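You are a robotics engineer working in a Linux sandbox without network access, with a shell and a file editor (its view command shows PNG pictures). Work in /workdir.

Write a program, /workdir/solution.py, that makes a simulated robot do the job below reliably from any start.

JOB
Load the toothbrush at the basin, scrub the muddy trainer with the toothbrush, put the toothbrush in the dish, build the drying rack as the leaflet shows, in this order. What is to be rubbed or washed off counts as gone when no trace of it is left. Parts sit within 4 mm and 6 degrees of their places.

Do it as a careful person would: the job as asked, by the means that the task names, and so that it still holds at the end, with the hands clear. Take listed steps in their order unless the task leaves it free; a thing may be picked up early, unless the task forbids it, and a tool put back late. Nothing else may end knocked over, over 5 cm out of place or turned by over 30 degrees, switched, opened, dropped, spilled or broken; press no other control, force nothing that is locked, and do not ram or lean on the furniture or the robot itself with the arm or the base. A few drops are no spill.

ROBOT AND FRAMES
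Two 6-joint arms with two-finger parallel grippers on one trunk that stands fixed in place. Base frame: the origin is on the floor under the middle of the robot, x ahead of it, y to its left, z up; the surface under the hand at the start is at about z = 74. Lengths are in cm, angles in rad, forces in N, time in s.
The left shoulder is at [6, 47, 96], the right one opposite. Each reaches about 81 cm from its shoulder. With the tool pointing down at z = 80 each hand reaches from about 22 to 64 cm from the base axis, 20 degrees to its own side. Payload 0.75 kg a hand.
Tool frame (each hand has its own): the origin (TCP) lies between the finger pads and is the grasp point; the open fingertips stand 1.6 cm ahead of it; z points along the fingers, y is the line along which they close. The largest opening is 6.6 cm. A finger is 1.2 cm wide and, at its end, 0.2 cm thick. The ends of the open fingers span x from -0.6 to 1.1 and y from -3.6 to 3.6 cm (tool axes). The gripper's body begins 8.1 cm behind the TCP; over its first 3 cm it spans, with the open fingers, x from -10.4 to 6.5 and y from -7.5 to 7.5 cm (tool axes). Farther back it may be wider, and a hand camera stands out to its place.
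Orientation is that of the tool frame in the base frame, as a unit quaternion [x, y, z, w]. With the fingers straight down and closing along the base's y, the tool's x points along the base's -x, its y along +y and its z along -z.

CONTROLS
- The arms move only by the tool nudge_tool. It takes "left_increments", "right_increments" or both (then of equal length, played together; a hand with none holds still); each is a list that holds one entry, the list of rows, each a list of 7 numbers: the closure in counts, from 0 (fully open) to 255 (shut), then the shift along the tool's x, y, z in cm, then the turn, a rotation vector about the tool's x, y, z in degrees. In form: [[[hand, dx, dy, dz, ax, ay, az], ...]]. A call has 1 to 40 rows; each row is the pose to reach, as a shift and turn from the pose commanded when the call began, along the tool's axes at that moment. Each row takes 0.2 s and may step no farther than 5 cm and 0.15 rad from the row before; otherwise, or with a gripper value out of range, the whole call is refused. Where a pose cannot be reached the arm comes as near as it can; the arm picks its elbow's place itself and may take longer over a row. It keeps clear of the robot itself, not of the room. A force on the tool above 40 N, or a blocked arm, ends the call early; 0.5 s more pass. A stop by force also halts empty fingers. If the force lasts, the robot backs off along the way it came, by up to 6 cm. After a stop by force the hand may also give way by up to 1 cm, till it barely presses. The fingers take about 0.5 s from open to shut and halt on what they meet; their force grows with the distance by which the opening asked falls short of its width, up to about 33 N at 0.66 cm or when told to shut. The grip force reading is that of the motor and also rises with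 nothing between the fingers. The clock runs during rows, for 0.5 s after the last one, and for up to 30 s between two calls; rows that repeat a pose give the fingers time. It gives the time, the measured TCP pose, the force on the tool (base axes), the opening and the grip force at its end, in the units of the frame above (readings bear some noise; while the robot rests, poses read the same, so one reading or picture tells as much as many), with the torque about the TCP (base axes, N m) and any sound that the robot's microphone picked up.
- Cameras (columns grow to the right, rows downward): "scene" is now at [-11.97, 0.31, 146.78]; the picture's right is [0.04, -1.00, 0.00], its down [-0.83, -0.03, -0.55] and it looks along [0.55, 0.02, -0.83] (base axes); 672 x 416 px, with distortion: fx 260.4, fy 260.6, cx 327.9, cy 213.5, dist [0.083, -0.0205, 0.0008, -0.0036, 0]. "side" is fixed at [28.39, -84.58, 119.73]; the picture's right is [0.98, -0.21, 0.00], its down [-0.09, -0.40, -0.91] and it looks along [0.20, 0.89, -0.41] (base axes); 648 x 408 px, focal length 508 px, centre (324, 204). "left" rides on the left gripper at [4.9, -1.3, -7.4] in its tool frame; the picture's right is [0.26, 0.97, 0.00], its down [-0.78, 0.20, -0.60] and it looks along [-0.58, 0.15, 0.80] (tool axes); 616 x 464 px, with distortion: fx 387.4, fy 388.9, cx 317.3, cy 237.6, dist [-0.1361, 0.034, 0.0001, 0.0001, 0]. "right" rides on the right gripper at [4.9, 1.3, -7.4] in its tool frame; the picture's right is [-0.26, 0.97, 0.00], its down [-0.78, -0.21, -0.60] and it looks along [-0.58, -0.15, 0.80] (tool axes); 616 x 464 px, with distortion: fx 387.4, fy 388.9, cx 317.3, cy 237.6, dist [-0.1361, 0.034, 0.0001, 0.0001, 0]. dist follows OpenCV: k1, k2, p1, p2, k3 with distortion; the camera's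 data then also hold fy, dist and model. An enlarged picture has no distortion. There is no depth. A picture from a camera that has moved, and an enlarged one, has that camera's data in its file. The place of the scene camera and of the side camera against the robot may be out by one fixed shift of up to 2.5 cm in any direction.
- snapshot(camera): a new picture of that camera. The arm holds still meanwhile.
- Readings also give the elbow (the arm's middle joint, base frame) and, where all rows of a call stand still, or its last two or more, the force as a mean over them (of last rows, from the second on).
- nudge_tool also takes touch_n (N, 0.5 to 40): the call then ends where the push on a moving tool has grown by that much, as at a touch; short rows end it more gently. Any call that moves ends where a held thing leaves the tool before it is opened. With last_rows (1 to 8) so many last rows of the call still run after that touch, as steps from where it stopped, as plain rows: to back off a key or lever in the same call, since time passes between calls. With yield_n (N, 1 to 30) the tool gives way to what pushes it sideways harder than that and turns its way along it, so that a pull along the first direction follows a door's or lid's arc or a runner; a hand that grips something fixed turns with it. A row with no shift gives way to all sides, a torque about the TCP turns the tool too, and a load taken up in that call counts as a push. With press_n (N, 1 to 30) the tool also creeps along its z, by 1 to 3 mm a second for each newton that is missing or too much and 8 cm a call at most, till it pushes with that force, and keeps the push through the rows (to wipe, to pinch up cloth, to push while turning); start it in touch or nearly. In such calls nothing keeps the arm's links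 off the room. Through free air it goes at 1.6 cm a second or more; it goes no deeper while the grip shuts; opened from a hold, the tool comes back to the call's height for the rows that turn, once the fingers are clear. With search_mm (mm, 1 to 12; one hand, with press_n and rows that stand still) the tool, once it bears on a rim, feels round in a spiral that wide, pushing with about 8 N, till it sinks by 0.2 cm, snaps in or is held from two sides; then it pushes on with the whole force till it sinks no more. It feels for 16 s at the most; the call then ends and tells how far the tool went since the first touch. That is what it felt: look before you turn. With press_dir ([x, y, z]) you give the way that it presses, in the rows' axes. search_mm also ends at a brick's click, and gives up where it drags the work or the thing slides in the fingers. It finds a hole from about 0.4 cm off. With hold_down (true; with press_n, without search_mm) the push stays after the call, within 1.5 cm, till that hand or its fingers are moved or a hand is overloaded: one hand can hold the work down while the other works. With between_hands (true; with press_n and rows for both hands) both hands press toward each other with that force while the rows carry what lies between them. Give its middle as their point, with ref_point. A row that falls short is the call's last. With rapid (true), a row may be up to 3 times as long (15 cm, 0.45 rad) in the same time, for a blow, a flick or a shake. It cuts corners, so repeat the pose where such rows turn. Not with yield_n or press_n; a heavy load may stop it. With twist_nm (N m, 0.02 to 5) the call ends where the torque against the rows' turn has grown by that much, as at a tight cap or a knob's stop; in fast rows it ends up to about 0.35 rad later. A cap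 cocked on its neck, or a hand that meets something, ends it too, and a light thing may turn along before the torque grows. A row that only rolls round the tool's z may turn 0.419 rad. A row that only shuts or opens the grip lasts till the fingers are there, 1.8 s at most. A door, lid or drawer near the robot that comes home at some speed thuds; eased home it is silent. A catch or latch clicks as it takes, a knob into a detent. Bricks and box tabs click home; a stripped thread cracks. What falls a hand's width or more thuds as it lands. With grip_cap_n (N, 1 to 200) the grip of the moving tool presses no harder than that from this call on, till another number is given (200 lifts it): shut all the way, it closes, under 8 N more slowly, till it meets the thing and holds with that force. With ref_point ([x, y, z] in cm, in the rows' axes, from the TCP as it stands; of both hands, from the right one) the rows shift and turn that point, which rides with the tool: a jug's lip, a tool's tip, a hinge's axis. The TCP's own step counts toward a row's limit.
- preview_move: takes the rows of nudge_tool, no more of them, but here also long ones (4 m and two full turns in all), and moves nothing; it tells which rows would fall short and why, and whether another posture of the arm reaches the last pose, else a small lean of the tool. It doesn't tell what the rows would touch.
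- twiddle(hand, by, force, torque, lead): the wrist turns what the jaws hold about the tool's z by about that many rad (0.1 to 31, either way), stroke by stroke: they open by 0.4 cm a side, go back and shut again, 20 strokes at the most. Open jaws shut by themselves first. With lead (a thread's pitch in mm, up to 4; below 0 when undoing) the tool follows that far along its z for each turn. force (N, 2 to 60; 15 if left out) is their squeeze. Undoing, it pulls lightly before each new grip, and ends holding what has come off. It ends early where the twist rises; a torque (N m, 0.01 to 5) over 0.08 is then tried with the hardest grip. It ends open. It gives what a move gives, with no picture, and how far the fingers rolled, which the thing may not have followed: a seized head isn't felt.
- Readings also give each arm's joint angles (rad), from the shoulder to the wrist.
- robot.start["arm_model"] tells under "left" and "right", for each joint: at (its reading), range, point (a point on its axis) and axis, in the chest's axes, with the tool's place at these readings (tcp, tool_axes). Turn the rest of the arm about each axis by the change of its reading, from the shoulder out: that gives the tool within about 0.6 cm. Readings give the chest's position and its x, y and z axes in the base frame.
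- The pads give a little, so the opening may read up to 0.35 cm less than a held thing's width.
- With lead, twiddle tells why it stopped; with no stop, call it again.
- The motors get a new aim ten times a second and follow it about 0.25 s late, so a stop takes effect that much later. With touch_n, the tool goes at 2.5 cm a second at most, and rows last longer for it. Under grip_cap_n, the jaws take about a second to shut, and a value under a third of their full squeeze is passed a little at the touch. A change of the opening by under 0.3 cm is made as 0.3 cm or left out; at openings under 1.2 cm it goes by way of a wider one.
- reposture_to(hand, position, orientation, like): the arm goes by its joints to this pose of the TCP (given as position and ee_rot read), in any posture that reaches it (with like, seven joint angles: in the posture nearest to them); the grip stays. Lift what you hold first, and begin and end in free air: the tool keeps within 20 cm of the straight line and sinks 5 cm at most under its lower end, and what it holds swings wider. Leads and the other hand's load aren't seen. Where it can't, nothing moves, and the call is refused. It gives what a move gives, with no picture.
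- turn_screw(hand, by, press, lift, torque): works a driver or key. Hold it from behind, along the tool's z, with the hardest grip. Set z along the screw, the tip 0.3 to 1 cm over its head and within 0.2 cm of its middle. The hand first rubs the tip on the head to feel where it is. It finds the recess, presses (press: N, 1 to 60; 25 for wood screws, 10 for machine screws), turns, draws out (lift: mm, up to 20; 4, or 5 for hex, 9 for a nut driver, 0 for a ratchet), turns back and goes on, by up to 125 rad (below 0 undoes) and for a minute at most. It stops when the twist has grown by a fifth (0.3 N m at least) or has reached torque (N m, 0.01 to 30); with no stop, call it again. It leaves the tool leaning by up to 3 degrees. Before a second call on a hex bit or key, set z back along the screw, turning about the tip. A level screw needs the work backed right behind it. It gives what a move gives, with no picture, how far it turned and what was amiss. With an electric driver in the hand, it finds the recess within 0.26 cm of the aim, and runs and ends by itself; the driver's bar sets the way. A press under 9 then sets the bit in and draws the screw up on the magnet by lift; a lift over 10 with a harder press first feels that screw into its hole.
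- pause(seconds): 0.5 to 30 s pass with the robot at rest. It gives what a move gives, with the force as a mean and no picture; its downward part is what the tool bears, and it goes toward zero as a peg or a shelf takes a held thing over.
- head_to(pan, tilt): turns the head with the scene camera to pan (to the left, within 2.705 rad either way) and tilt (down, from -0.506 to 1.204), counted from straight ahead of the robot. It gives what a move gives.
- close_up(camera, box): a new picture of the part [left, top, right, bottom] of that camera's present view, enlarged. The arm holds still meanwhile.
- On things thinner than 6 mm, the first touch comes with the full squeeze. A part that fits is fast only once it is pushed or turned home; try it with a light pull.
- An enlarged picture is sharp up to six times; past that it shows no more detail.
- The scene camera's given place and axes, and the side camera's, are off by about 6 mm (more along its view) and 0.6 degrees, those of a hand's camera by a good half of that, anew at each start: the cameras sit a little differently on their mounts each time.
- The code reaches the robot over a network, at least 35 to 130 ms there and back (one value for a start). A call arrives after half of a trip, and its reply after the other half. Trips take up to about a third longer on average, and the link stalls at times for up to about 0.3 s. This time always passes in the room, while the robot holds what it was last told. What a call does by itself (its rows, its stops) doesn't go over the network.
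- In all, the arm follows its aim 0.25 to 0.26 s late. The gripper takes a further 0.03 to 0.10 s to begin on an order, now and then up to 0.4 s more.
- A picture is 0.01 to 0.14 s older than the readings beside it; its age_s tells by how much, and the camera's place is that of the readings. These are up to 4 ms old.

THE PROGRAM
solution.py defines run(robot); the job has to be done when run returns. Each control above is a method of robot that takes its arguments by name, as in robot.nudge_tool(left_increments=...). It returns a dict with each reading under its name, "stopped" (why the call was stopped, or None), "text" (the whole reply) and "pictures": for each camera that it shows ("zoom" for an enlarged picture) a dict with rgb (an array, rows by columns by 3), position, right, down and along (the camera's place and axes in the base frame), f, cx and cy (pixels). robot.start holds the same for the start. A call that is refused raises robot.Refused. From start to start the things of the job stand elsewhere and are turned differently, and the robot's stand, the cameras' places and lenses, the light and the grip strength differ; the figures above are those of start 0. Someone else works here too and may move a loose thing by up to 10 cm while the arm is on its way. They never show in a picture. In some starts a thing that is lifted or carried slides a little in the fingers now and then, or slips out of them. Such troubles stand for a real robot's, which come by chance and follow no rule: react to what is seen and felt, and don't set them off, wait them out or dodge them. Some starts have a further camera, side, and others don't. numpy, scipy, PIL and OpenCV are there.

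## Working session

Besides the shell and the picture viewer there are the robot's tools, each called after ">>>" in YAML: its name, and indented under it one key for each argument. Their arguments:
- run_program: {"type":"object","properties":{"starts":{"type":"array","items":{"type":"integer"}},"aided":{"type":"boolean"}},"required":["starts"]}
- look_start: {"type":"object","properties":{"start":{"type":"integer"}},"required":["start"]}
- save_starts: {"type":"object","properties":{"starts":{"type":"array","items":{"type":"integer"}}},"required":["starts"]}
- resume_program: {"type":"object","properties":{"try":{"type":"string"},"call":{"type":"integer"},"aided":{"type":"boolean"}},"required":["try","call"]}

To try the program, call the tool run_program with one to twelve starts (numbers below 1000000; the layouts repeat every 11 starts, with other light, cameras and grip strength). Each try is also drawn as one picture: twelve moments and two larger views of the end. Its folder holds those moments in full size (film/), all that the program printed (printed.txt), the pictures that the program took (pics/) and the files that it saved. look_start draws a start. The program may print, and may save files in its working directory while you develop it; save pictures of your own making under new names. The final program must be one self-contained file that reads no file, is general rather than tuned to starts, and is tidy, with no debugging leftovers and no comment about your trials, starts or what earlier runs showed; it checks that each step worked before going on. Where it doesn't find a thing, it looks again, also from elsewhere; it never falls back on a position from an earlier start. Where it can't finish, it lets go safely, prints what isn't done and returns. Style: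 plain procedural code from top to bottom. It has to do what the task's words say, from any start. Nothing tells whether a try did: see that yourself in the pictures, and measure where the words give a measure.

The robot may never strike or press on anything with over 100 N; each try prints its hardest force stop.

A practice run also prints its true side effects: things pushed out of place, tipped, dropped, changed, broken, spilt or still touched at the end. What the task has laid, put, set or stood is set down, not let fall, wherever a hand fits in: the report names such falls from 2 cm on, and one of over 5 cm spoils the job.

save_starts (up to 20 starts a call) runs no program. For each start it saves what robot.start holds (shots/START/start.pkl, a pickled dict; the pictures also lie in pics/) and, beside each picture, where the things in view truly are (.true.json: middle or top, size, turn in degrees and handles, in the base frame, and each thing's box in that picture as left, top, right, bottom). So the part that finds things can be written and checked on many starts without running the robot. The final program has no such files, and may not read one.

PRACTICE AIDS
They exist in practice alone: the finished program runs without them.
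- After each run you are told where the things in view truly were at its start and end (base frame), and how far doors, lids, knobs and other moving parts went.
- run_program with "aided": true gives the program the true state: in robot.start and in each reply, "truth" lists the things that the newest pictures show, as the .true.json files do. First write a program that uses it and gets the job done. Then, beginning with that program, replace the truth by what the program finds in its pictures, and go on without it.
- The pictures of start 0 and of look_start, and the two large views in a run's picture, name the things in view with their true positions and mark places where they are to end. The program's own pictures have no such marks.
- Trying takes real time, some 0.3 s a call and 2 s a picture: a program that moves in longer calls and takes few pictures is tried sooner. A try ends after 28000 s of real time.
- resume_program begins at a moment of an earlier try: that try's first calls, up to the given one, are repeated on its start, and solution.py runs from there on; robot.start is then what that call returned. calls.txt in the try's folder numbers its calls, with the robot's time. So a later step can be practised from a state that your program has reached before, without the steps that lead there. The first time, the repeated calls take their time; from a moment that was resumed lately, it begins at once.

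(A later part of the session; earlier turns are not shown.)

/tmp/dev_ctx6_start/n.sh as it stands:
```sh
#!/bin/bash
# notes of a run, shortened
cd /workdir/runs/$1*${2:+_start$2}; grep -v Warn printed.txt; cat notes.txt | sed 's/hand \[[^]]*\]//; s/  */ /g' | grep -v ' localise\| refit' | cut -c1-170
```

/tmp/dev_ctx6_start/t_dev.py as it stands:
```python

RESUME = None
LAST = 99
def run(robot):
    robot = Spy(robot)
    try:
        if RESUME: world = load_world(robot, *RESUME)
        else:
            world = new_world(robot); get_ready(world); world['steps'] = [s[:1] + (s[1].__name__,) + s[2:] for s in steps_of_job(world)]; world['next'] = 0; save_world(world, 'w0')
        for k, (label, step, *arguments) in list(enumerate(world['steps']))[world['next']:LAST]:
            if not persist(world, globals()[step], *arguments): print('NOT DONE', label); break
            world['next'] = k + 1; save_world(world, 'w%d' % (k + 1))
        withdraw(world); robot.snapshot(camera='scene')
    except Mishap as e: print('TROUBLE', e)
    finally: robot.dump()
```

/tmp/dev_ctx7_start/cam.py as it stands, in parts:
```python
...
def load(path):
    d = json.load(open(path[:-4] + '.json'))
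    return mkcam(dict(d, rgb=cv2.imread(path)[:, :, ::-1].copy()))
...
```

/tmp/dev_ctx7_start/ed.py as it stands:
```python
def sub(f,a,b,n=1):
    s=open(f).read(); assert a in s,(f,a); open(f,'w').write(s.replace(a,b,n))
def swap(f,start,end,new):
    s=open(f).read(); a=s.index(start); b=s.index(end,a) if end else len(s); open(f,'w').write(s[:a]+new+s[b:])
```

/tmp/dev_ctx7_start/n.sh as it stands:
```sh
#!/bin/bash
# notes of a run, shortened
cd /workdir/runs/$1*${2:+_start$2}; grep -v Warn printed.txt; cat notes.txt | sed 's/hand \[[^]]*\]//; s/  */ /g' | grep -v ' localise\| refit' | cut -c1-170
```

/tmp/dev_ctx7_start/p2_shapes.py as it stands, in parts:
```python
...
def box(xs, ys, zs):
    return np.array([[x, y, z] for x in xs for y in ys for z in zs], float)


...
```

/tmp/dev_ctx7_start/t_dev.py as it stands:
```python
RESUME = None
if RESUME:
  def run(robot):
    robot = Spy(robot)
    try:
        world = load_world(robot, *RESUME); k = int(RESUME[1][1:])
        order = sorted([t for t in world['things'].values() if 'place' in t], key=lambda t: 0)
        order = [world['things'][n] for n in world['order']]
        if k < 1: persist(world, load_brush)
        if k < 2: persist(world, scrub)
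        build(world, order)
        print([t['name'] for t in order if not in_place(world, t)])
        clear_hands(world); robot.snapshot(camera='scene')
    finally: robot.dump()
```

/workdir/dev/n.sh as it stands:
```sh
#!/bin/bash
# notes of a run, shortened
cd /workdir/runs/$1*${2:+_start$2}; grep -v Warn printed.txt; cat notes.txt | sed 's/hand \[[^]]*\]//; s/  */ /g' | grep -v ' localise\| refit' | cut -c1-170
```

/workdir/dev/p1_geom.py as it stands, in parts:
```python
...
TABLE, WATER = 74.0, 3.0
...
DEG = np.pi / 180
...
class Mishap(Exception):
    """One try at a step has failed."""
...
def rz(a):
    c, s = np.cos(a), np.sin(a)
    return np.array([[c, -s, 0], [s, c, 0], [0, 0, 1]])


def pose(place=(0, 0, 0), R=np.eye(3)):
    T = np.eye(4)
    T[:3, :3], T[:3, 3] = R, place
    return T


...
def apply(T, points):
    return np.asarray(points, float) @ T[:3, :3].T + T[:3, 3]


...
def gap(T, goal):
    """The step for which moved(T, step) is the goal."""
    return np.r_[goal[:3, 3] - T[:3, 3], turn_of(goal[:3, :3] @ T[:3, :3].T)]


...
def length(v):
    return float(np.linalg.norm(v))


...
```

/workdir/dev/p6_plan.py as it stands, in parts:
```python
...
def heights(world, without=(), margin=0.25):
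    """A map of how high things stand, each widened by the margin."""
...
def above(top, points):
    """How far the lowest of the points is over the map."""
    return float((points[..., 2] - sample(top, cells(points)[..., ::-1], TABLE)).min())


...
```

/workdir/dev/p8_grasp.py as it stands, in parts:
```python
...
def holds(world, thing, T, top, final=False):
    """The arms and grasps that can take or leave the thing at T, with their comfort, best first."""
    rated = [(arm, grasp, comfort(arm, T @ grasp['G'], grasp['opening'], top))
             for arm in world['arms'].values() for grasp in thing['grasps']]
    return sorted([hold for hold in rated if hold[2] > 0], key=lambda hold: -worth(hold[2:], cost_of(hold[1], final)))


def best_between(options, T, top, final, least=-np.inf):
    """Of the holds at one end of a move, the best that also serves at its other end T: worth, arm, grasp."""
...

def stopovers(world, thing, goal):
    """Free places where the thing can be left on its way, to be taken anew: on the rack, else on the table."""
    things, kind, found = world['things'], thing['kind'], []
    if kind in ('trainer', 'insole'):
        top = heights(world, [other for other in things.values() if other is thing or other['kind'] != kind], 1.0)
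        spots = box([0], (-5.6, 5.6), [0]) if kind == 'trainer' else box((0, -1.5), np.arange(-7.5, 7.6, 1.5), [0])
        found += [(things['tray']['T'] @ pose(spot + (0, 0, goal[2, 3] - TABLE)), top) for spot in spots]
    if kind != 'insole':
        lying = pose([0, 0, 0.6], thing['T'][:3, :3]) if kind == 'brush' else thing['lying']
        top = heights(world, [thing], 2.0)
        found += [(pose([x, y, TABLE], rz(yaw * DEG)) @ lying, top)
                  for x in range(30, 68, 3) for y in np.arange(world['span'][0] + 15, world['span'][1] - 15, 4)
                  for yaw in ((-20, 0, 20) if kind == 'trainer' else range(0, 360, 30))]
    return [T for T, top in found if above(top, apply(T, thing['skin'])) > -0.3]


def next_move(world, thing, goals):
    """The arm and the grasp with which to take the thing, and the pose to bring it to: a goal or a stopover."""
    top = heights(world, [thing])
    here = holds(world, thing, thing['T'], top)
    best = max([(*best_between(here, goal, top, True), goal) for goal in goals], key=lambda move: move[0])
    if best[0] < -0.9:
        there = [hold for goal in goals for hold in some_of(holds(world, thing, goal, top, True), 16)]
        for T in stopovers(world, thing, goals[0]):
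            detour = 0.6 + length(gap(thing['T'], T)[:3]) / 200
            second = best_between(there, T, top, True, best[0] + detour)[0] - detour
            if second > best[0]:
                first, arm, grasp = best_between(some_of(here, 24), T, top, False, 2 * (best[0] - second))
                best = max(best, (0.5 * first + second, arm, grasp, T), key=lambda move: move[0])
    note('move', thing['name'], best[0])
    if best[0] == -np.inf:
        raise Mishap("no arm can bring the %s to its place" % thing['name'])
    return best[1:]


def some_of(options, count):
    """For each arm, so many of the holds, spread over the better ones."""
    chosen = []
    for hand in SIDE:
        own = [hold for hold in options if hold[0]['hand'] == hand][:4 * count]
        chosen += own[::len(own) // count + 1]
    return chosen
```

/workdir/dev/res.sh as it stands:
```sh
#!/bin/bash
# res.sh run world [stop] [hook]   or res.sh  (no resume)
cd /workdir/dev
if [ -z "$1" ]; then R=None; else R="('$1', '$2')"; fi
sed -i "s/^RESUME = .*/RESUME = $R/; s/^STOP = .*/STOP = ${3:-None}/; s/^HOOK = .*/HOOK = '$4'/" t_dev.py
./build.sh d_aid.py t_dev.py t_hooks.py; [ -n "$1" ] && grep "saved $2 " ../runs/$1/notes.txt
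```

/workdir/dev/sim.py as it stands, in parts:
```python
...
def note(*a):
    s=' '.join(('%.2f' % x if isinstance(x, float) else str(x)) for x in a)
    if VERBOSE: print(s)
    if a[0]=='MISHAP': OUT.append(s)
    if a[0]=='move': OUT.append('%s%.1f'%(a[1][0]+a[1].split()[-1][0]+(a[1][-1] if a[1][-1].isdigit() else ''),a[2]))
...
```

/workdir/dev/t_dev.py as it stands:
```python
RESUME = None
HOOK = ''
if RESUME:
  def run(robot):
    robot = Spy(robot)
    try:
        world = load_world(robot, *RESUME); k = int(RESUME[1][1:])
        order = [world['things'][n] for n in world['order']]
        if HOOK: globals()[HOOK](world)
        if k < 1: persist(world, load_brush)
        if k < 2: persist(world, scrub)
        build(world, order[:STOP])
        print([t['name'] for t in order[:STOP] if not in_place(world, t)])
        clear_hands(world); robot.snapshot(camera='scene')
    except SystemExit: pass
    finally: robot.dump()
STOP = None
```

```bash
cd /workdir/dev; cat > moves.py <<'E'
import pickle,sys,glob,numpy as np
for d in sorted(glob.glob('/workdir/runs/%s*'%sys.argv[1])):
    log=pickle.load(open(d+'/log.pkl','rb')); last={}
    for i,(n,k,r) in enumerate(log):
        for x in r.get('truth',[]):
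            if 'centre' in x and x['name'] in ('basin','dish','brush rest','insole rest','rack tray'):
                v=np.array(x['centre'])
                if x['name'] in last and np.linalg.norm(last[x['name']][0]-v)>float(sys.argv[2]): print(d[14:],last[x['name']][1],'->',i,x['name'],last[x['name']][0],v)
                last[x['name']]=(v,i)
E
python3 moves.py 038 0.15;  python3 moves.py 036 0.15; python3 moves.py 034 0.15; ./n.sh 038 57 | sed -n 18,50p | cut -c1-170
```

```text
038_start51 277 -> 278 rack tray [34.7  0.1 75.4] [34.8 -0.1 75.4]
038_start57 357 -> 358 basin [65.4 29.1 77. ] [65.6 28.9 77. ]
038_start57 358 -> 359 basin [65.6 28.9 77. ] [65.9 28.7 77. ]
038_start59 119 -> 120 brush rest [57.8 52.6 75.1] [57.6 52.6 75.1]
036_start42 255 -> 256 rack tray [37.  -0.3 75.4] [37.  -0.1 75.4]
036_start43 130 -> 131 brush rest [60.5 43.8 75.1] [60.3 43.8 75.1]
036_start43 347 -> 348 rack tray [36.2 -0.7 75.4] [36.3 -0.9 75.4]
034_start26 153 -> 154 brush rest [57.8 52.6 75.1] [56.7 52.5 75.1]
034_start26 205 -> 206 brush rest [56.7 52.5 75.1] [56.2 52.5 75.1]
034_start26 209 -> 210 brush rest [56.3 52.5 75.1] [56.  52.4 75.1]
034_start27 132 -> 133 brush rest [51.  36.7 75.1] [49.9 37.2 75.1]
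034_start27 133 -> 134 brush rest [49.9 37.2 75.1] [50.1 37.1 75.1]
034_start27 135 -> 136 brush rest [50.2 37.1 75.1] [50.  37.2 75.1]
034_start27 136 -> 137 brush rest [50.  37.2 75.1] [49.8 37.2 75.1]
034_start27 300 -> 301 rack tray [ 35.2 -10.8  75.4] [ 35.3 -10.6  75.4]
034_start29 178 -> 179 brush rest [53.1 45.  75.1] [52.3 45.  75.1]
034_start29 180 -> 181 brush rest [52.4 44.9 75.1] [52.2 44.9 75.1]
034_start29 183 -> 184 brush rest [52.2 44.8 75.1] [52.4 44.9 75.1]
034_start29 200 -> 201 brush rest [52.4 44.9 75.1] [52.2 44.9 75.1]
034_start31 132 -> 133 brush rest [53.5 46.8 75.1] [52.4 47.3 75.1]
034_start32 126 -> 127 brush rest [60.5 43.8 75.1] [59.6 43.8 75.1]
034_start32 127 -> 128 brush rest [59.6 43.8 75.1] [59.4 43.8 75.1]
034_start32 176 -> 177 brush rest [59.4 43.8 75.1] [59.7 43.8 75.1]
034_start32 193 -> 194 brush rest [59.5 43.8 75.1] [59.3 43.8 75.1]
034_start33 128 -> 129 brush rest [49.9 53.7 75.1] [49.  53.8 75.1]
034_start37 125 -> 126 brush rest [57.8 52.6 75.1] [56.5 52.6 75.1]
034_start37 130 -> 131 brush rest [56.5 52.6 75.1] [56.3 52.6 75.1]
034_start37 131 -> 132 brush rest [56.3 52.6 75.1] [56.1 52.6 75.1]
 150 down [-0.04 0.05 0.07 0.2 0.06 -0.06] 0.00
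 153 saved w1 after call 76
 158 measure tray [-0. 0. -0. 0. 0. -0.01] 1.00 9258 #80
 159 measure toothbrush [-0.04 -0.07 -0. -0. 0. 0.05] 1.00 569 #81 err [0.22 0.07 0.03] yaw 17.8/18.0 tilt 0.0/180
 160 mud 850 0.4602412 [8.07 0.33] #82
 169 look toothbrush thing [-0.05 -0.03 0. -0. 0. -0.06] 1.00 998 #86 err [0.17 0.03 0.03] yaw 17.8/18.0 tilt 0.0/180
 172 at grasp [ 0.01 0. 0.01 -0.16 -0.03 0.17]
 173 width 1.13 [ 0.04 -0.01 -0. -0.17 -0.11 0.13]
 176 look toothbrush thing [-0.08 -0.02 0.13 -0.04 0.1 0.03] 1.00 759 #95 err [ 0.16 -0.04 0.07] yaw 17.7/18.0 tilt 1.1/179
 183 look right trainer thing [-0. 0. 0. -0. -0. -0.03] 0.96 1693 #98 err [ 0.12 -0. 0. ] yaw -1.6/-1.0 tilt 0.0/0
 185 look toothbrush thing [-0.19 0.07 -0.59 3.04 -0.09 -0.94] 0.98 1312 #100 err [ 0.04 0.07 -0.01] yaw 88.2/89.0 tilt 18.2/162
 186 mud 862 0.47312704 [8.07 0.35] #101
 186 bare 0.85 [ 3.25 0.5 -0.79] [ 0.27 3.12 -0.17]
 208 look right trainer thing [-0.02 0.01 -0. -0. -0. 0.15] 0.96 1797 #107 err [0.21 0. 0. ] yaw -1.5/-1.0 tilt 0.0/0
 210 look toothbrush thing [ 0.03 0. 0.27 -0.43 0.03 0.26] 0.98 1262 #109 err [0.03 0.05 0.02] yaw 88.3/89.0 tilt 17.7/161
 211 mud 707 0.36775744 [8.09 0.37] #110
 211 bare 0.66 [ 2.83 -0.02 -0.72] [ 0.31 2.56 -0.31]
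 235 look right trainer thing [-0.01 0.01 -0. -0. -0. 0.07] 0.95 1801 #116 err [0.2 0.01 0. ] yaw -1.4/-1.0 tilt 0.0/0
 237 look toothbrush thing [ 0.1 -0.04 0.09 0.28 -0.03 0.54] 0.99 1268 #118 err [0.02 0.05 0.03] yaw 88.9/89.0 tilt 17.5/160
 238 mud 0 0.06569514 #119
 238 bare 0.54 [ 2.98 -0.18 -0.17] [ 0.24 2.69 -0.87]
 262 look right trainer thing [-0.04 0. 0. -0. -0. 0.29] 0.96 1826 #125 err [0.16 0.01 0. ] yaw -1.1/-1.0 tilt 0.0/0
 264 look toothbrush thing [ 0.04 -0.02 0.07 0.47 -0.03 -0.02] 0.98 1253 #127 err [0.02 0.07 0.02] yaw 89.0/89.0 tilt 17.8/161
 265 mud 0 0.06697652 #128
 265 bare 0.41 [ 3.49 0.06 -0.03] [ 0.21 3.14 -0.98]
 289 look right trainer thing [-0.01 0. -0. -0. -0. 0.2 ] 0.96 1764 #134 err [0.14 0.02 0. ] yaw -0.9/-1.0 tilt 0.0/0
 292 look toothbrush thing [ 0.01 -0.02 -0.02 0.53 -0.02 -0.02] 0.99 1245 #136 err [ 0.01 0.05 -0.01] yaw 88.8/89.0 tilt 17.8/160
 293 mud 0 0.06830454 #137
 300 look toothbrush thing [-0.12 -0.05 0.42 0.02 -2.18 -0.32] 0.99 674 #140 err [0.26 0.04 0.35] yaw -179.6/-179.0 tilt 0.5/177
 305 down [-0.12 -0.04 -0.18 -0.19 0.17 -0.14] 0.00
 308 saved w2 after call 145
 312 measure tray [-0. -0. -0. 0. 0. 0.] 1.00 9252 #149
 313 measure dish [-0. -0. -0. -0. -0. -0.02] 0.97 1019 #150 err [ 0.16 0.08 -0.8 ] yaw 1.0/-89.0 tilt 0.0/0
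```

```bash
cd /workdir/dev; ./n.sh 038 57 | awk '{print}' | grep -B3 -A12 "#35[0-9]" | cut -c1-170 | head -50; ls ../runs/038_start57 | grep "look_3[45]"; cat p6_plan.py | sed -n 1,70p
```

```text
 594 look frame2 thing [-0. -0.01 -0. -0. 0. -0.03] 1.00 2087 #344 err [-0.01 -0.11 0. ] yaw 7.0/97.0 tilt 90.0/90
 596 at grasp [ 0.03 -0.09 -0.02 -0.25 -0.24 -0.22]
 597 width 1.35 [-0.06 -0.05 -0.06 -0.04 -0.06 -0.2 ]
 601 look frame2 thing [ 0.02 -0.02 0.04 -0.35 1.14 0.62] 1.00 1789 #350 err [-0.07 -0.13 0.01] yaw 9.9/-167.0 tilt 90.2/90
 610 look frame2 thing [-0.07 -0.04 0.38 -2.43 -3.97 0.43] 0.99 2334 #353 err [-0.09 -0.1 0.13] yaw -89.6/148.0 tilt 94.2/94
 617 down [-0.21 0. -0.23 0.3 0.09 -0.05] 0.00
 646 measure tray [-0. 0. -0. 0. 0. 0.01] 0.95 2922 #364
 647 measure basin [ 0.61 -0.51 0. 0. 0. -0.11] 0.82 770 #365 err [ 0.02 -0.11 -3. ] yaw 16.6/83.0 tilt 0.0/0
 648 measure frame2 [ 0.31 0.11 0. 0. -0. 0.26] 0.98 1910 #366 err [ 0.06 0. -0. ] yaw -89.7/0.0 tilt 90.0/90
 648 == frame2 off by 19.33 False [ 14.26 13.04 0.2 69.56 -69. -69.25]
 651 move frame2 -0.00
 651 left [ 0. 1.15 12.2 ] [ 0. -1. -0.] [42.3 16.97 74.4 ] [0. 0. 0. 0. 0. 0.]
 657 look frame2 thing [-0.01 0.01 0. -0. 0. 0.06] 0.99 2473 #369 err [0.06 0. 0. ] yaw -89.7/0.0 tilt 90.0/90
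 659 at grasp [ 0.07 -0.04 -0.01 -0.12 -0.4 -0.27]
 660 width 1.30 [-0.02 -0. -0.04 -0.05 -0.27 -0.24]
 663 look frame2 thing [-0.06 -0.02 -0.13 -0.25 0.79 0.05] 0.95 1775 #376 err [-0.03 -0.08 -0.04] yaw -89.6/41.0 tilt 89.1/90
 673 look frame2 thing [ 0.13 0.02 0.01 0.53 0.3 -0.14] 0.91 1898 #379 err [ 0.11 -0.02 -0.05] yaw -0.1/90.0 tilt 0.8/1
look_341.jpg
look_344.jpg
look_344.pkl
look_350.jpg
look_350.pkl
look_353.jpg
look_353.pkl


# ---------------------------------------------------------------- keeping clear

CELL, GRID_LOW, GRID_SIZE = 0.25, np.array([-20.0, -100.0]), (520, 800)


def cells(points):
    return (np.asarray(points)[..., :2] - GRID_LOW) / CELL


def skin(shape, spacing):
    """Points spread along the edges and over the faces of a shape's pieces."""
    points = []
    for _, _, corners in shape:
        for a, b, c in corners[ConvexHull(corners, qhull_options='QJ').simplices]:
            count = int(max(length(b - a), length(c - a), length(c - b)) / spacing * 1.5) + 1
            i, j = np.nonzero(np.add.outer(*[np.arange(count + 1)] * 2) <= count)
            points.append(a + np.outer(i, b - a) / count + np.outer(j, c - a) / count)
    points = np.concatenate(points)
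    return points[np.unique(np.rint(points / spacing), axis=0, return_index=True)[1]]


BODY_SKIN = skin(hand_shape(), 1.5)
FINGER_SKIN = skin(finger_shape(0, HIDING)[2:], 0.45)


def solid(thing):
    """The thing as pieces with flat tops, in its own frame; the dish and the basin are hollow."""
    if thing.get('kind') == 'dish':
        return [box((-11, 11), (-4, 4), [0.4])] + [piece for k in (-1, 1) for piece in (
            box((-11.2, 11.2), (k * 3.6, k * 4), [1.6]), box((k * 10.8, k * 11.2), (-4, 4), [1.6]))]
    if thing.get('kind') == 'basin':
        return [np.c_[np.r_[ring(inner, 24)[[k - 1, k]], ring(7.6, 24)[[k - 1, k]]], np.full(4, z)]
                for inner, z in ((0, 0.5), (4.4, 1.5), (5.6, 3.4), (6.5, 6.1)) for k in range(24)]
    return [piece[2] for piece in thing['shape']]


def heights(world, without=(), margin=0.25):
    """A map of how high things stand, each widened by the margin."""
    pieces = [box((-20, DECK_X), (-70, 70), [DECK_Z])]
    pieces += [np.c_[ring(11) + shoulder(hand)[:2], np.full(16, 103)] for hand in SIDE]
    for thing in placed(world) + world['fixtures']:
        if not any(thing is other for other in without):
            pieces += [apply(thing['T'], points) for points in solid(thing)]
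    top = np.full(GRID_SIZE, TABLE, np.float32)
    for piece in sorted(pieces, key=lambda points: points[:, 2].max()):
        hull = cv2.convexHull(np.int32(np.rint(cells(piece)[:, ::-1] * 8)))
        cv2.fillConvexPoly(top, hull, float(piece[:, 2].max()), shift=3)
    size = 2 * int(margin / CELL) + 1
    return cv2.dilate(top, cv2.getStructuringElement(cv2.MORPH_ELLIPSE, (size, size)))


def add_rest(world, thing):
    """A toothbrush or insole that lies raised lies on its rest, which has to be kept clear of."""
    if thing['kind'] == 'brush' and thing['T'][2, 3] > TABLE + 1.6:
        world['fixtures'].append(dict(T=thing['T'] @ pose([-1.92, 0, -2.03]), shape=brush_rest_shape()))
    elif thing['kind'] == 'insole' and thing['T'][2, 3] > TABLE + 1:
        world['fixtures'].append(dict(T=thing['T'] @ pose([1.7, -5.7 * thing['side'], -1.6]), shape=insole_rest_shape()))


def add_fixtures(world):
    """Notes the rests, and the leaflet: it stands under the dark print at the back of the table."""
    things, plan = known(world), plan_view(world['view'], np.add(world['span'], (1, -12)))
    for thing in things:
        add_rest(world, thing)
    free = cv2.dilate(np.uint8(paint(plan, things)[0] >= 0), np.ones((25, 25), np.uint8)) == 0
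    x, y, _ = on_level(plan, np.argwhere(free & plan['valid'] & (plan['image'].max(-1) < 0.5))[:, ::-1], TABLE).T
    printed = x > 65
    if printed.sum() > 50:
```

View /workdir/runs/038_start57/look_353.jpg

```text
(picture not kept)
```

```bash
cd /workdir/dev; python3 - <<'E'
import pickle,numpy as np
log=pickle.load(open('/workdir/runs/038_start57/log.pkl','rb'))
for i in range(351,365):
    n,k,r=log[i]
    print(i,n,[ (h,r.get(h+'_position'),r.get(h+'_gripper_width')) for h in ('left','right') if h+'_increments' in k or k.get('hand')==h],[(x['name'],x['centre'],x.get('yaw')) for x in r.get('truth',[]) if x['name'] in('basin','side frame') and 'centre' in x and x['centre'][0]>50])
E
sed -n 70,160p p6_plan.py
```

```text
351 nudge_tool [('left', [55.37, 36.49, 79.38], 1.3)] [('basin', [65.3, 29.2, 77.0], 82.0)]
352 snapshot [] [('basin', [65.3, 29.2, 77.0], 82.0)]
353 close_up [] [('basin', [65.3, 29.2, 77.0], 82.0)]
354 nudge_tool [('left', [55.44, 36.57, 77.1], 1.3)] [('basin', [65.3, 29.2, 77.0], 82.0)]
355 nudge_tool [('left', [55.62, 36.52, 76.84], 1.3)] [('basin', [65.3, 29.1, 77.0], 82.0)]
356 nudge_tool [('left', [55.43, 36.46, 76.62], 1.3)] [('basin', [65.4, 29.1, 77.0], 82.0)]
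357 nudge_tool [('left', [55.51, 36.34, 76.74], 1.3)] [('basin', [65.4, 29.1, 77.0], 82.0)]
358 nudge_tool [('left', [55.74, 36.42, 76.47], 1.3)] [('basin', [65.6, 28.9, 77.0], 81.0)]
359 nudge_tool [('left', [55.84, 36.54, 76.44], 2.59)] [('basin', [65.9, 28.7, 77.0], 83.0)]
360 nudge_tool [('left', [55.88, 36.73, 82.47], 2.59)] [('basin', [65.9, 28.7, 77.0], 83.0)]
361 nudge_tool [('left', [27.59, 61.67, 108.58], 2.59)] [('basin', [65.9, 28.7, 77.0], 83.0)]
362 reposture_to [('left', [27.51, 61.58, 108.41], 2.59)] [('basin', [65.9, 28.7, 77.0], 83.0)]
363 snapshot [] [('basin', [65.9, 28.7, 77.0], 83.0)]
364 close_up [] [('basin', [65.9, 28.7, 77.0], 83.0)]
    if printed.sum() > 50:
        foot = np.percentile(x[printed], 1) - 5
        edge = np.percentile(y[printed & (x < foot + 15)], 1) - 4
        world['leaflet'] = dict(T=pose([foot, edge, TABLE]), shape=[(0, HIDING, box((0, 20), (0, 45), (0, 31)))])
        world['fixtures'].append(world['leaflet'])


def above(top, points):
    """How far the lowest of the points is over the map."""
    return float((points[..., 2] - sample(top, cells(points)[..., ::-1], TABLE)).min())


def finger_points(opening):
    one = FINGER_SKIN + (0, opening / 2, 0)
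    return np.r_[one, one * (1, -1, 1)]


def arm_points(arm, q):
    """The gripper's body and the underside of the forearm, in the base frame."""
    T, places, _ = chain(arm['hand'], q + arm['errors'][:6])
    fore = np.linspace(places[2], places[3], 12)[:, None] + box((-2.5, 2.5), (-2.5, 2.5), [-3.8])
    return apply(footing(arm), np.r_[apply(T, BODY_SKIN), fore.reshape(-1, 3)])


def load_points(arm):
    """The fingers and what they hold, in the tool's frame."""
    points = finger_points(arm['opening'] if arm['held'] is None else arm['width'])[::3]
    if arm['held']:
        points = np.r_[points, apply(inverse(arm['grasp']), arm['held']['skin'])]
    return points


def within_reach(arm, T, spare=0.5):
    """T, drawn toward the shoulder as far as the arm needs."""
    own = inverse(footing(arm)) @ T
    way = own[:3, 3] - own[:3, 2] * WRIST_TO_TCP - shoulder(arm['hand'])
    return moved(T, -way / length(way) * max(0, length(way) - MOST_STRETCH + spare))


def route(world, arm, goal):
    """A way by the joints to the goal, as low as keeps clear of everything; None where there is none."""
    top, load, start = heights(world, [arm['held']], 1.5), load_points(arm), tool(arm)
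    other = next(other for other in world['arms'].values() if other is not arm)
    other = cKDTree(np.r_[arm_points(other, other['q']), apply(tool(other), load_points(other))])
    best, best_room = None, 0.2
    for level in (0, *range(78, 122, 3)):
        ends = [within_reach(arm, raised(T, max(level - T[2, 3], 0))) for T in (start, goal)]
        a, b = (np.clip(joints_to(arm, T), LOWEST, HIGHEST) for T in ends)
        across = np.linspace(a, b, int(max(np.abs(b - a).max() / 0.06, length(gap(*ends)[:3]) / 1.5)) + 2)
        room = np.inf
        for q in across:
            points = np.r_[arm_points(arm, q), apply(tool(arm, q), load)]
            room = min(room, above(top, points), other.query(points[::4], distance_upper_bound=9)[0].min() - 3)
            if room < best_room:
                break
        else:
            rise = line(arm, ends[0]) if level > start[2, 3] else []
            path = np.clip([*rise, *across, *line(arm, goal, ends[1])], LOWEST, HIGHEST)
            if np.abs(np.diff([arm['q'], *path], axis=0)).max() < MOST_JUMP:
                best_room, best = room, list(path)
            if best_room > 2:
                break
    return best


def travel(world, arm, goal, pace=3.0):
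    path = route(world, arm, goal)
    if path is None:
        raise Mishap('no clear way for the %s arm' % arm['hand'])
    follow(world, arm, path, pace)


def glide(world, arm, goal, pace=1.5, learn=True):
    """A short, straight move."""
    if length(gap(tool(arm), goal)[3:]) > 25 * DEG:
        raise Mishap('the %s hand is turned too far from its aim' % arm['hand'])
    follow(world, arm, line(arm, within_reach(arm, goal, 0.1)), pace, learn)


def settle(world, arm, goal, within):
    """Corrects what friction has left, till the tool is within so many cm of the goal."""
    for _ in range(8):
        miss = gap(tool(arm), within_reach(arm, goal, 0.1))
        if max(length(miss[:3]), length(miss[3:]) * 10) < within:
            return
        glide(world, arm, goal, 1.0)
```

```bash
cd /workdir/dev; cat sim.py; cat > /tmp/e.py <<'E'
exec(open('/workdir/dev/ed.py').read())
swap('p8_grasp.py', 'def stopovers(', 'def some_of(', '''def stopovers(world, thing, goal):
    """Free places where the thing can be left on its way, on the rack or the table, each with a height map for the hand."""
    things, kind, found = world['things'], thing['kind'], []
    if kind in ('trainer', 'insole'):
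        top = heights(world, [other for other in things.values() if other is thing or other['kind'] != kind], 1.0)
        close = heights(world, [thing])
        spots = box([0], (-5.6, 5.6), [0]) if kind == 'trainer' else box((0, -1.5), np.arange(-7.5, 7.6, 1.5), [0])
        found += [(things['tray']['T'] @ pose(spot + (0, 0, goal[2, 3] - TABLE)), top, close) for spot in spots]
    if kind != 'insole':
        lying = pose([0, 0, 0.6], thing['T'][:3, :3]) if kind == 'brush' else thing['lying']
        top = heights(world, [thing], 2.0)
        found += [(pose([x, y, TABLE], rz(yaw * DEG)) @ lying, top, top)
                  for x in range(30, 68, 3) for y in np.arange(world['span'][0] + 15, world['span'][1] - 15, 4)
                  for yaw in ((-20, 0, 20) if kind == 'trainer' else range(0, 360, 30))]
    return [(T, for_hand) for T, top, for_hand in found if above(top, apply(T, thing['skin'])) > -0.3]


def next_move(world, thing, goals):
    """The arm and the grasp with which to take the thing, and the pose to bring it to: a goal or a stopover."""
    top = heights(world, [thing])
    here = holds(world, thing, thing['T'], top)
    best = max([(*best_between(here, goal, top, True), goal) for goal in goals], key=lambda move: move[0])
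    if best[0] < -0.9:
        there = [hold for goal in goals for hold in some_of(holds(world, thing, goal, top, True), 16)]
        for T, around in stopovers(world, thing, goals[0]):
            detour = 0.6 + length(gap(thing['T'], T)[:3]) / 200
            second = best_between(there, T, around, True, best[0] + detour)[0] - detour
            if second > best[0]:
                first, arm, grasp = best_between(some_of(here, 24), T, around, False, 2 * (best[0] - second))
                best = max(best, (0.5 * first + second, arm, grasp, T), key=lambda move: move[0])
    note('move', thing['name'], best[0])
    if best[0] == -np.inf:
        raise Mishap("no arm can bring the %s to its place" % thing['name'])
    return best[1:]


''')
E
cp p8_grasp.py /tmp/p8_old.py; (time python3 sim.py 0 11 > /tmp/sim_old.txt) 2>&1 | grep real; python3 /tmp/e.py; ./res.sh;  (time python3 sim.py 0 11 > /tmp/sim_new.txt) 2>&1 | grep real; diff /tmp/sim_old.txt /tmp/sim_new.txt | cut -c1-250
```

```text
"""kinematic test of the planning: python3 sim.py first last"""
__name0=__name__; __name__='x'
exec(open('/workdir/dev/r13.py').read())
import traceback, copy
W0=sorted(p.split('/')[-2] for p in glob.glob('/workdir/runs/02[5-9]*/w0.pkl')+glob.glob('/workdir/runs/03*/w0.pkl'))
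OUT=[]
def note(*a):
    s=' '.join(('%.2f' % x if isinstance(x, float) else str(x)) for x in a)
    if VERBOSE: print(s)
    if a[0]=='MISHAP': OUT.append(s)
    if a[0]=='move': OUT.append('%s%.1f'%(a[1][0]+a[1].split()[-1][0]+(a[1][-1] if a[1][-1].isdigit() else ''),a[2]))
VERBOSE=False
class Fake:
    class Refused(Exception): pass
    log=[0]
    def pause(s,**k): return None
def take_readings(world,r): pass
def save_world(*a): pass
def upd(arm):
    arm['order']=arm['q']
    if arm['held']: arm['held']['T']=tool(arm)@inverse(arm['grasp'])
def send(world,arm,orders,**k): arm['parked']=False
def swing_to(world,arm,q): arm['q']=q; upd(arm)
real_follow=follow
def follow(world,arm,path,pace=2.5,learn=True):
    real_follow(world,arm,path,pace,False)
    top=heights(world,[arm['held']],0)
    low=min(above(top,arm_points(arm,q)) for q in path[::2]+path[-1:])
    if low<0.0: OUT.append('BODY %.1f %s'%(low,[f.name for f in traceback.extract_stack()[-4:-1]]))
    if min((np.array(path)-LOWEST).min(),(HIGHEST-np.array(path)).min())<-0.15: OUT.append('LIMIT %s'%[f.name for f in traceback.extract_stack()[-4:-1]])
    arm['q']=path[-1]; upd(arm)
def set_jaws(world,arm,opening,**k):
    arm['opening']=opening; arm['width']=opening or world['grasp_']['width']
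real_pick=pick
def pick(world,arm,thing,grasp):
    world['grasp_']=grasp
    if thing['name']==world.get('victim'):
        world['victim']=None; R=world['rng']; top=heights(world,[thing],1.25); T0=thing['T']
        for _ in range(50):
            a=R.uniform(0,6.28); T=moved(T0,[*(R.uniform(4,10)*np.array([np.cos(a),np.sin(a)])),0,0,0,R.uniform(-15,15)*DEG])
            p=apply(T,thing['skin'])
            if above(top,p)>-0.3 and p[:,0].min()>20 and p[:,0].max()<72 and np.abs(p[:,1]).max()<62:
                thing['T']=T; raise Mishap('moved by %s'%(T-T0)[:2,3].round(0))
    real_pick(world,arm,thing,grasp)
def look(world,arm,thing):
    R=world['rng']
    if thing is arm['held']:
        if thing['kind']!='trainer' and arm.get('seen') is not arm['source']:
            arm['seen']=arm['source']
            thing['T']=moved(thing['T'],R.multivariate_normal(np.zeros(6),play(arm)*0.1)); arm['grasp']=inverse(thing['T'])@tool(arm)
    else: thing['T']=moved(thing['T'],R.normal(size=6)*[.1,.1,0,0,0,.003])
def review(world):
    for t in placed(world): t['lost']=False
def find_mud(world,trainer):
    world['mud']=world.get('mud',3)-1
    return np.array([[8,.3]])[:world['mud']>0]
def varied(seed):
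    R=np.random.default_rng(seed); run=W0[seed%len(W0)]; w=world_of(run,'w0'); w['robot']=Fake(); w['rng']=R
    c=pose([40,0,0]); M=c@pose([*R.uniform(-1,1,2)*(1,1.5),0],rz(R.uniform(-1.5,1.5)*DEG))@inverse(c)
    w['fixtures']=[]; add_fixtures(w); w['fixtures']=[dict(p,T=M@p['T']) for p in w['fixtures']]; w['span']=np.add(w['span'],M[1,3]+40*M[1,0])
    for t in w['things'].values(): t['T']=M@t['T']
    for a in w['arms'].values():
        a['errors']=world_of_errors[R.integers(len(world_of_errors))].copy(); a['q']=joints_to(a,parking(a)); a['order']=a['q']
    w['victim']=R.choice(['left trainer','right trainer','frame1','frame2','frame1','frame2','rail1','rail2',''])
    return run,w
if not glob.glob('/workdir/dev/errs.pkl'):
    pickle.dump([a['errors'] for r in W0 for a in pickle.load(open('/workdir/runs/%s/w0.pkl'%r,'rb'))['arms'].values()],open('/workdir/dev/errs.pkl','wb'))
world_of_errors=pickle.load(open('/workdir/dev/errs.pkl','rb'))
def persist(world, step, *arguments):
    for _ in range(7):
        try:
            withdraw(world); review(world); world.pop('trying',None)
            if step(world, *arguments): return True
        except Mishap as mishap:
            note('MISHAP', mishap); blame(world)
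            if 'no arm' in str(mishap): break
    return False
def simulate(seed):
    del OUT[:]; t0=time.time(); run,w=varied(seed); order=in_order(w); v=w['victim']
    ok=persist(w,load_brush) and persist(w,scrub)
    if ok: build(w,order)
    ok=ok and all(in_place(w,t) for t in order)
    print(seed,run[4:],v,'OK' if ok else 'FAIL','%.0fs'%(time.time()-t0),' '.join(OUT),flush=True)
    return w
if __name0=='__main__':
    for seed in range(int(sys.argv[1]),int(sys.argv[2])): simulate(seed)
def draw(w,arm=None,name='/workdir/m.png'):
    top=heights(w,margin=0); im=cv2.applyColorMap(np.uint8(np.clip((top-74)**.5*58,0,255)),cv2.COLORMAP_VIRIDIS)
    im=cv2.resize(im,None,fx=2,fy=2,interpolation=cv2.INTER_NEAREST)
    if arm:
        p=np.r_[arm_points(arm,arm['q']),apply(tool(arm),load_points(arm))]; h=p[:,2]-sample(top,cells(p)[...,::-1],TABLE)
        for q,x in zip(cells(p)*2,h): cv2.circle(im,(int(q[1]),int(q[0])),1+int(x<0),(0,0,255) if x<0 else (255,255,255),-1)
    im=im[::-1,::-1][240:900,200:1400]; cv2.imwrite(name,im); return im
real	4m18.630s
2108 ../solution.py
real	4m14.832s
1,9c1,9
< 0 start1 right trainer OK 21s rt-0.0 MISHAP moved by [-7.  0.] rt-0.0 lt-0.0 ff2-0.2 ff1-1.1 ff1-0.0 rr1-0.4 rr2-0.0 li-0.8 li-0.0 ri-0.0
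< 1 start2 frame1 OK 22s rt-0.0 lt-0.0 ff1-1.2 MISHAP moved by [-1. -8.] ff1-0.2 ff2-1.2 ff2-0.0 rr2-0.4 rr1-0.1 li-1.0 li-0.1 ri-0.2
< 2 start3 frame2 OK 23s rt-0.0 lt-0.0 ff1-1.1 ff1-0.0 ff2-0.9 ff2-0.0 rr2-0.3 rr1-0.0 li-0.8 li-0.0 ri-0.0
< 3 start10 left trainer OK 20s tt-1.0 tt-0.2 rt-0.0 lt-0.0 MISHAP moved by [7. 1.] lt-0.0 ff2-0.1 ff1-0.9 ff1-0.0 rr2-0.8 rr1-0.0 li-0.0 ri-0.0
< 4 start11 frame1 OK 33s rt-0.0 lt-0.0 ff1-1.4 MISHAP moved by [-4.  7.] ff1-1.5 ff1-0.0 ff2-0.7 ff2-0.0 rr2-1.1 rr1-0.1 li-0.9 li-0.0 ri-0.9 ri-0.0
< 5 start4  OK 24s rt-0.0 lt-0.0 ff2-1.0 ff2-0.0 ff1-0.7 ff1-0.0 rr1-0.4 rr2-0.0 li-0.7 li-0.0 ri-0.0
< 6 start5 frame1 OK 22s rt-0.7 rt-0.0 lt-0.3 ff1-0.1 MISHAP moved by [-5. -1.] ff1-0.0 ff2-1.2 ff2-0.0 rr1-1.0 rr2-0.0 li-0.0 ri-0.0
< 7 start6 left trainer OK 26s rt-0.0 lt-0.0 MISHAP moved by [ 6. -6.] lt-0.0 ff2-1.6 ff2-0.2 ff1-0.8 ff1-0.0 rr2-0.6 rr1-0.1 li-0.8 li-0.0 ri-0.1
< 8 start7 frame2 OK 19s rt-0.0 lt-0.0 ff2-0.1 MISHAP moved by [3. 4.] ff2-0.6 ff1-0.8 ff1-0.0 rr2-0.7 rr1-0.0 li-0.4 ri-0.0
---
> 0 start1 right trainer OK 20s rt-0.0 MISHAP moved by [-7.  0.] rt-0.0 lt-0.0 ff2-0.2 ff1-1.1 ff1-0.0 rr1-0.4 rr2-0.0 li-0.8 li-0.0 ri-0.0
> 1 start2 frame1 OK 21s rt-0.0 lt-0.0 ff1-1.2 MISHAP moved by [-1. -8.] ff1-0.2 ff2-1.2 ff2-0.0 rr2-0.4 rr1-0.1 li-1.0 li-0.1 ri-0.2
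> 2 start3 frame2 OK 20s rt-0.0 lt-0.0 ff1-1.1 ff1-0.0 ff2-0.9 ff2-0.0 rr2-0.3 rr1-0.0 li-0.8 li-0.0 ri-0.0
> 3 start10 left trainer OK 16s tt-1.0 tt-0.2 rt-0.0 lt-0.0 MISHAP moved by [7. 1.] lt-0.0 ff2-0.1 ff1-0.9 ff1-0.0 rr2-0.8 rr1-0.0 li-0.0 ri-0.0
> 4 start11 frame1 OK 36s rt-0.0 lt-0.0 ff1-1.4 MISHAP moved by [-4.  7.] ff1-1.5 ff1-0.0 ff2-0.7 ff2-0.0 rr2-1.1 rr1-0.1 li-0.9 li-0.0 ri-0.9 ri-0.0
> 5 start4  OK 26s rt-0.0 lt-0.0 ff2-1.0 ff2-0.0 ff1-0.7 ff1-0.0 rr1-0.4 rr2-0.0 li-0.7 li-0.0 ri-0.0
> 6 start5 frame1 OK 24s rt-0.7 rt-0.0 lt-0.3 ff1-0.1 MISHAP moved by [-5. -1.] ff1-0.0 ff2-1.2 ff2-0.0 rr1-1.0 rr2-0.0 li-0.0 ri-0.0
> 7 start6 left trainer OK 26s rt-0.0 lt-0.0 MISHAP moved by [ 6. -6.] lt-0.0 ff2-1.9 ff2-0.5 ff1-0.8 ff1-0.0 rr2-0.6 rr1-0.1 li-0.8 li-0.0 ri-0.1
> 8 start7 frame2 OK 17s rt-0.0 lt-0.0 ff2-0.1 MISHAP moved by [3. 4.] ff2-0.6 ff1-0.8 ff1-0.0 rr2-0.7 rr1-0.0 li-0.4 ri-0.0
11c11
< 10 start9 rail2 OK 21s rt-0.0 lt-0.0 ff1-0.1 ff2-1.3 ff2-0.0 rr2-0.4 MISHAP moved by [ 6. -1.] rr2-0.2 rr1-0.0 li-0.5 ri-0.0
---
> 10 start9 rail2 OK 20s rt-0.0 lt-0.0 ff1-0.1 ff2-1.3 ff2-0.0 rr2-0.4 MISHAP moved by [ 6. -1.] rr2-0.2 rr1-0.0 li-0.5 ri-0.0
```

```bash
cd /workdir/dev; nproc; ./res.sh; (OMP_NUM_THREADS=1 nohup python3 sim.py 11 60 > /tmp/sim_a.txt 2>&1 &) ; sleep 2; echo started
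```

```text
2
2108 ../solution.py
started
```

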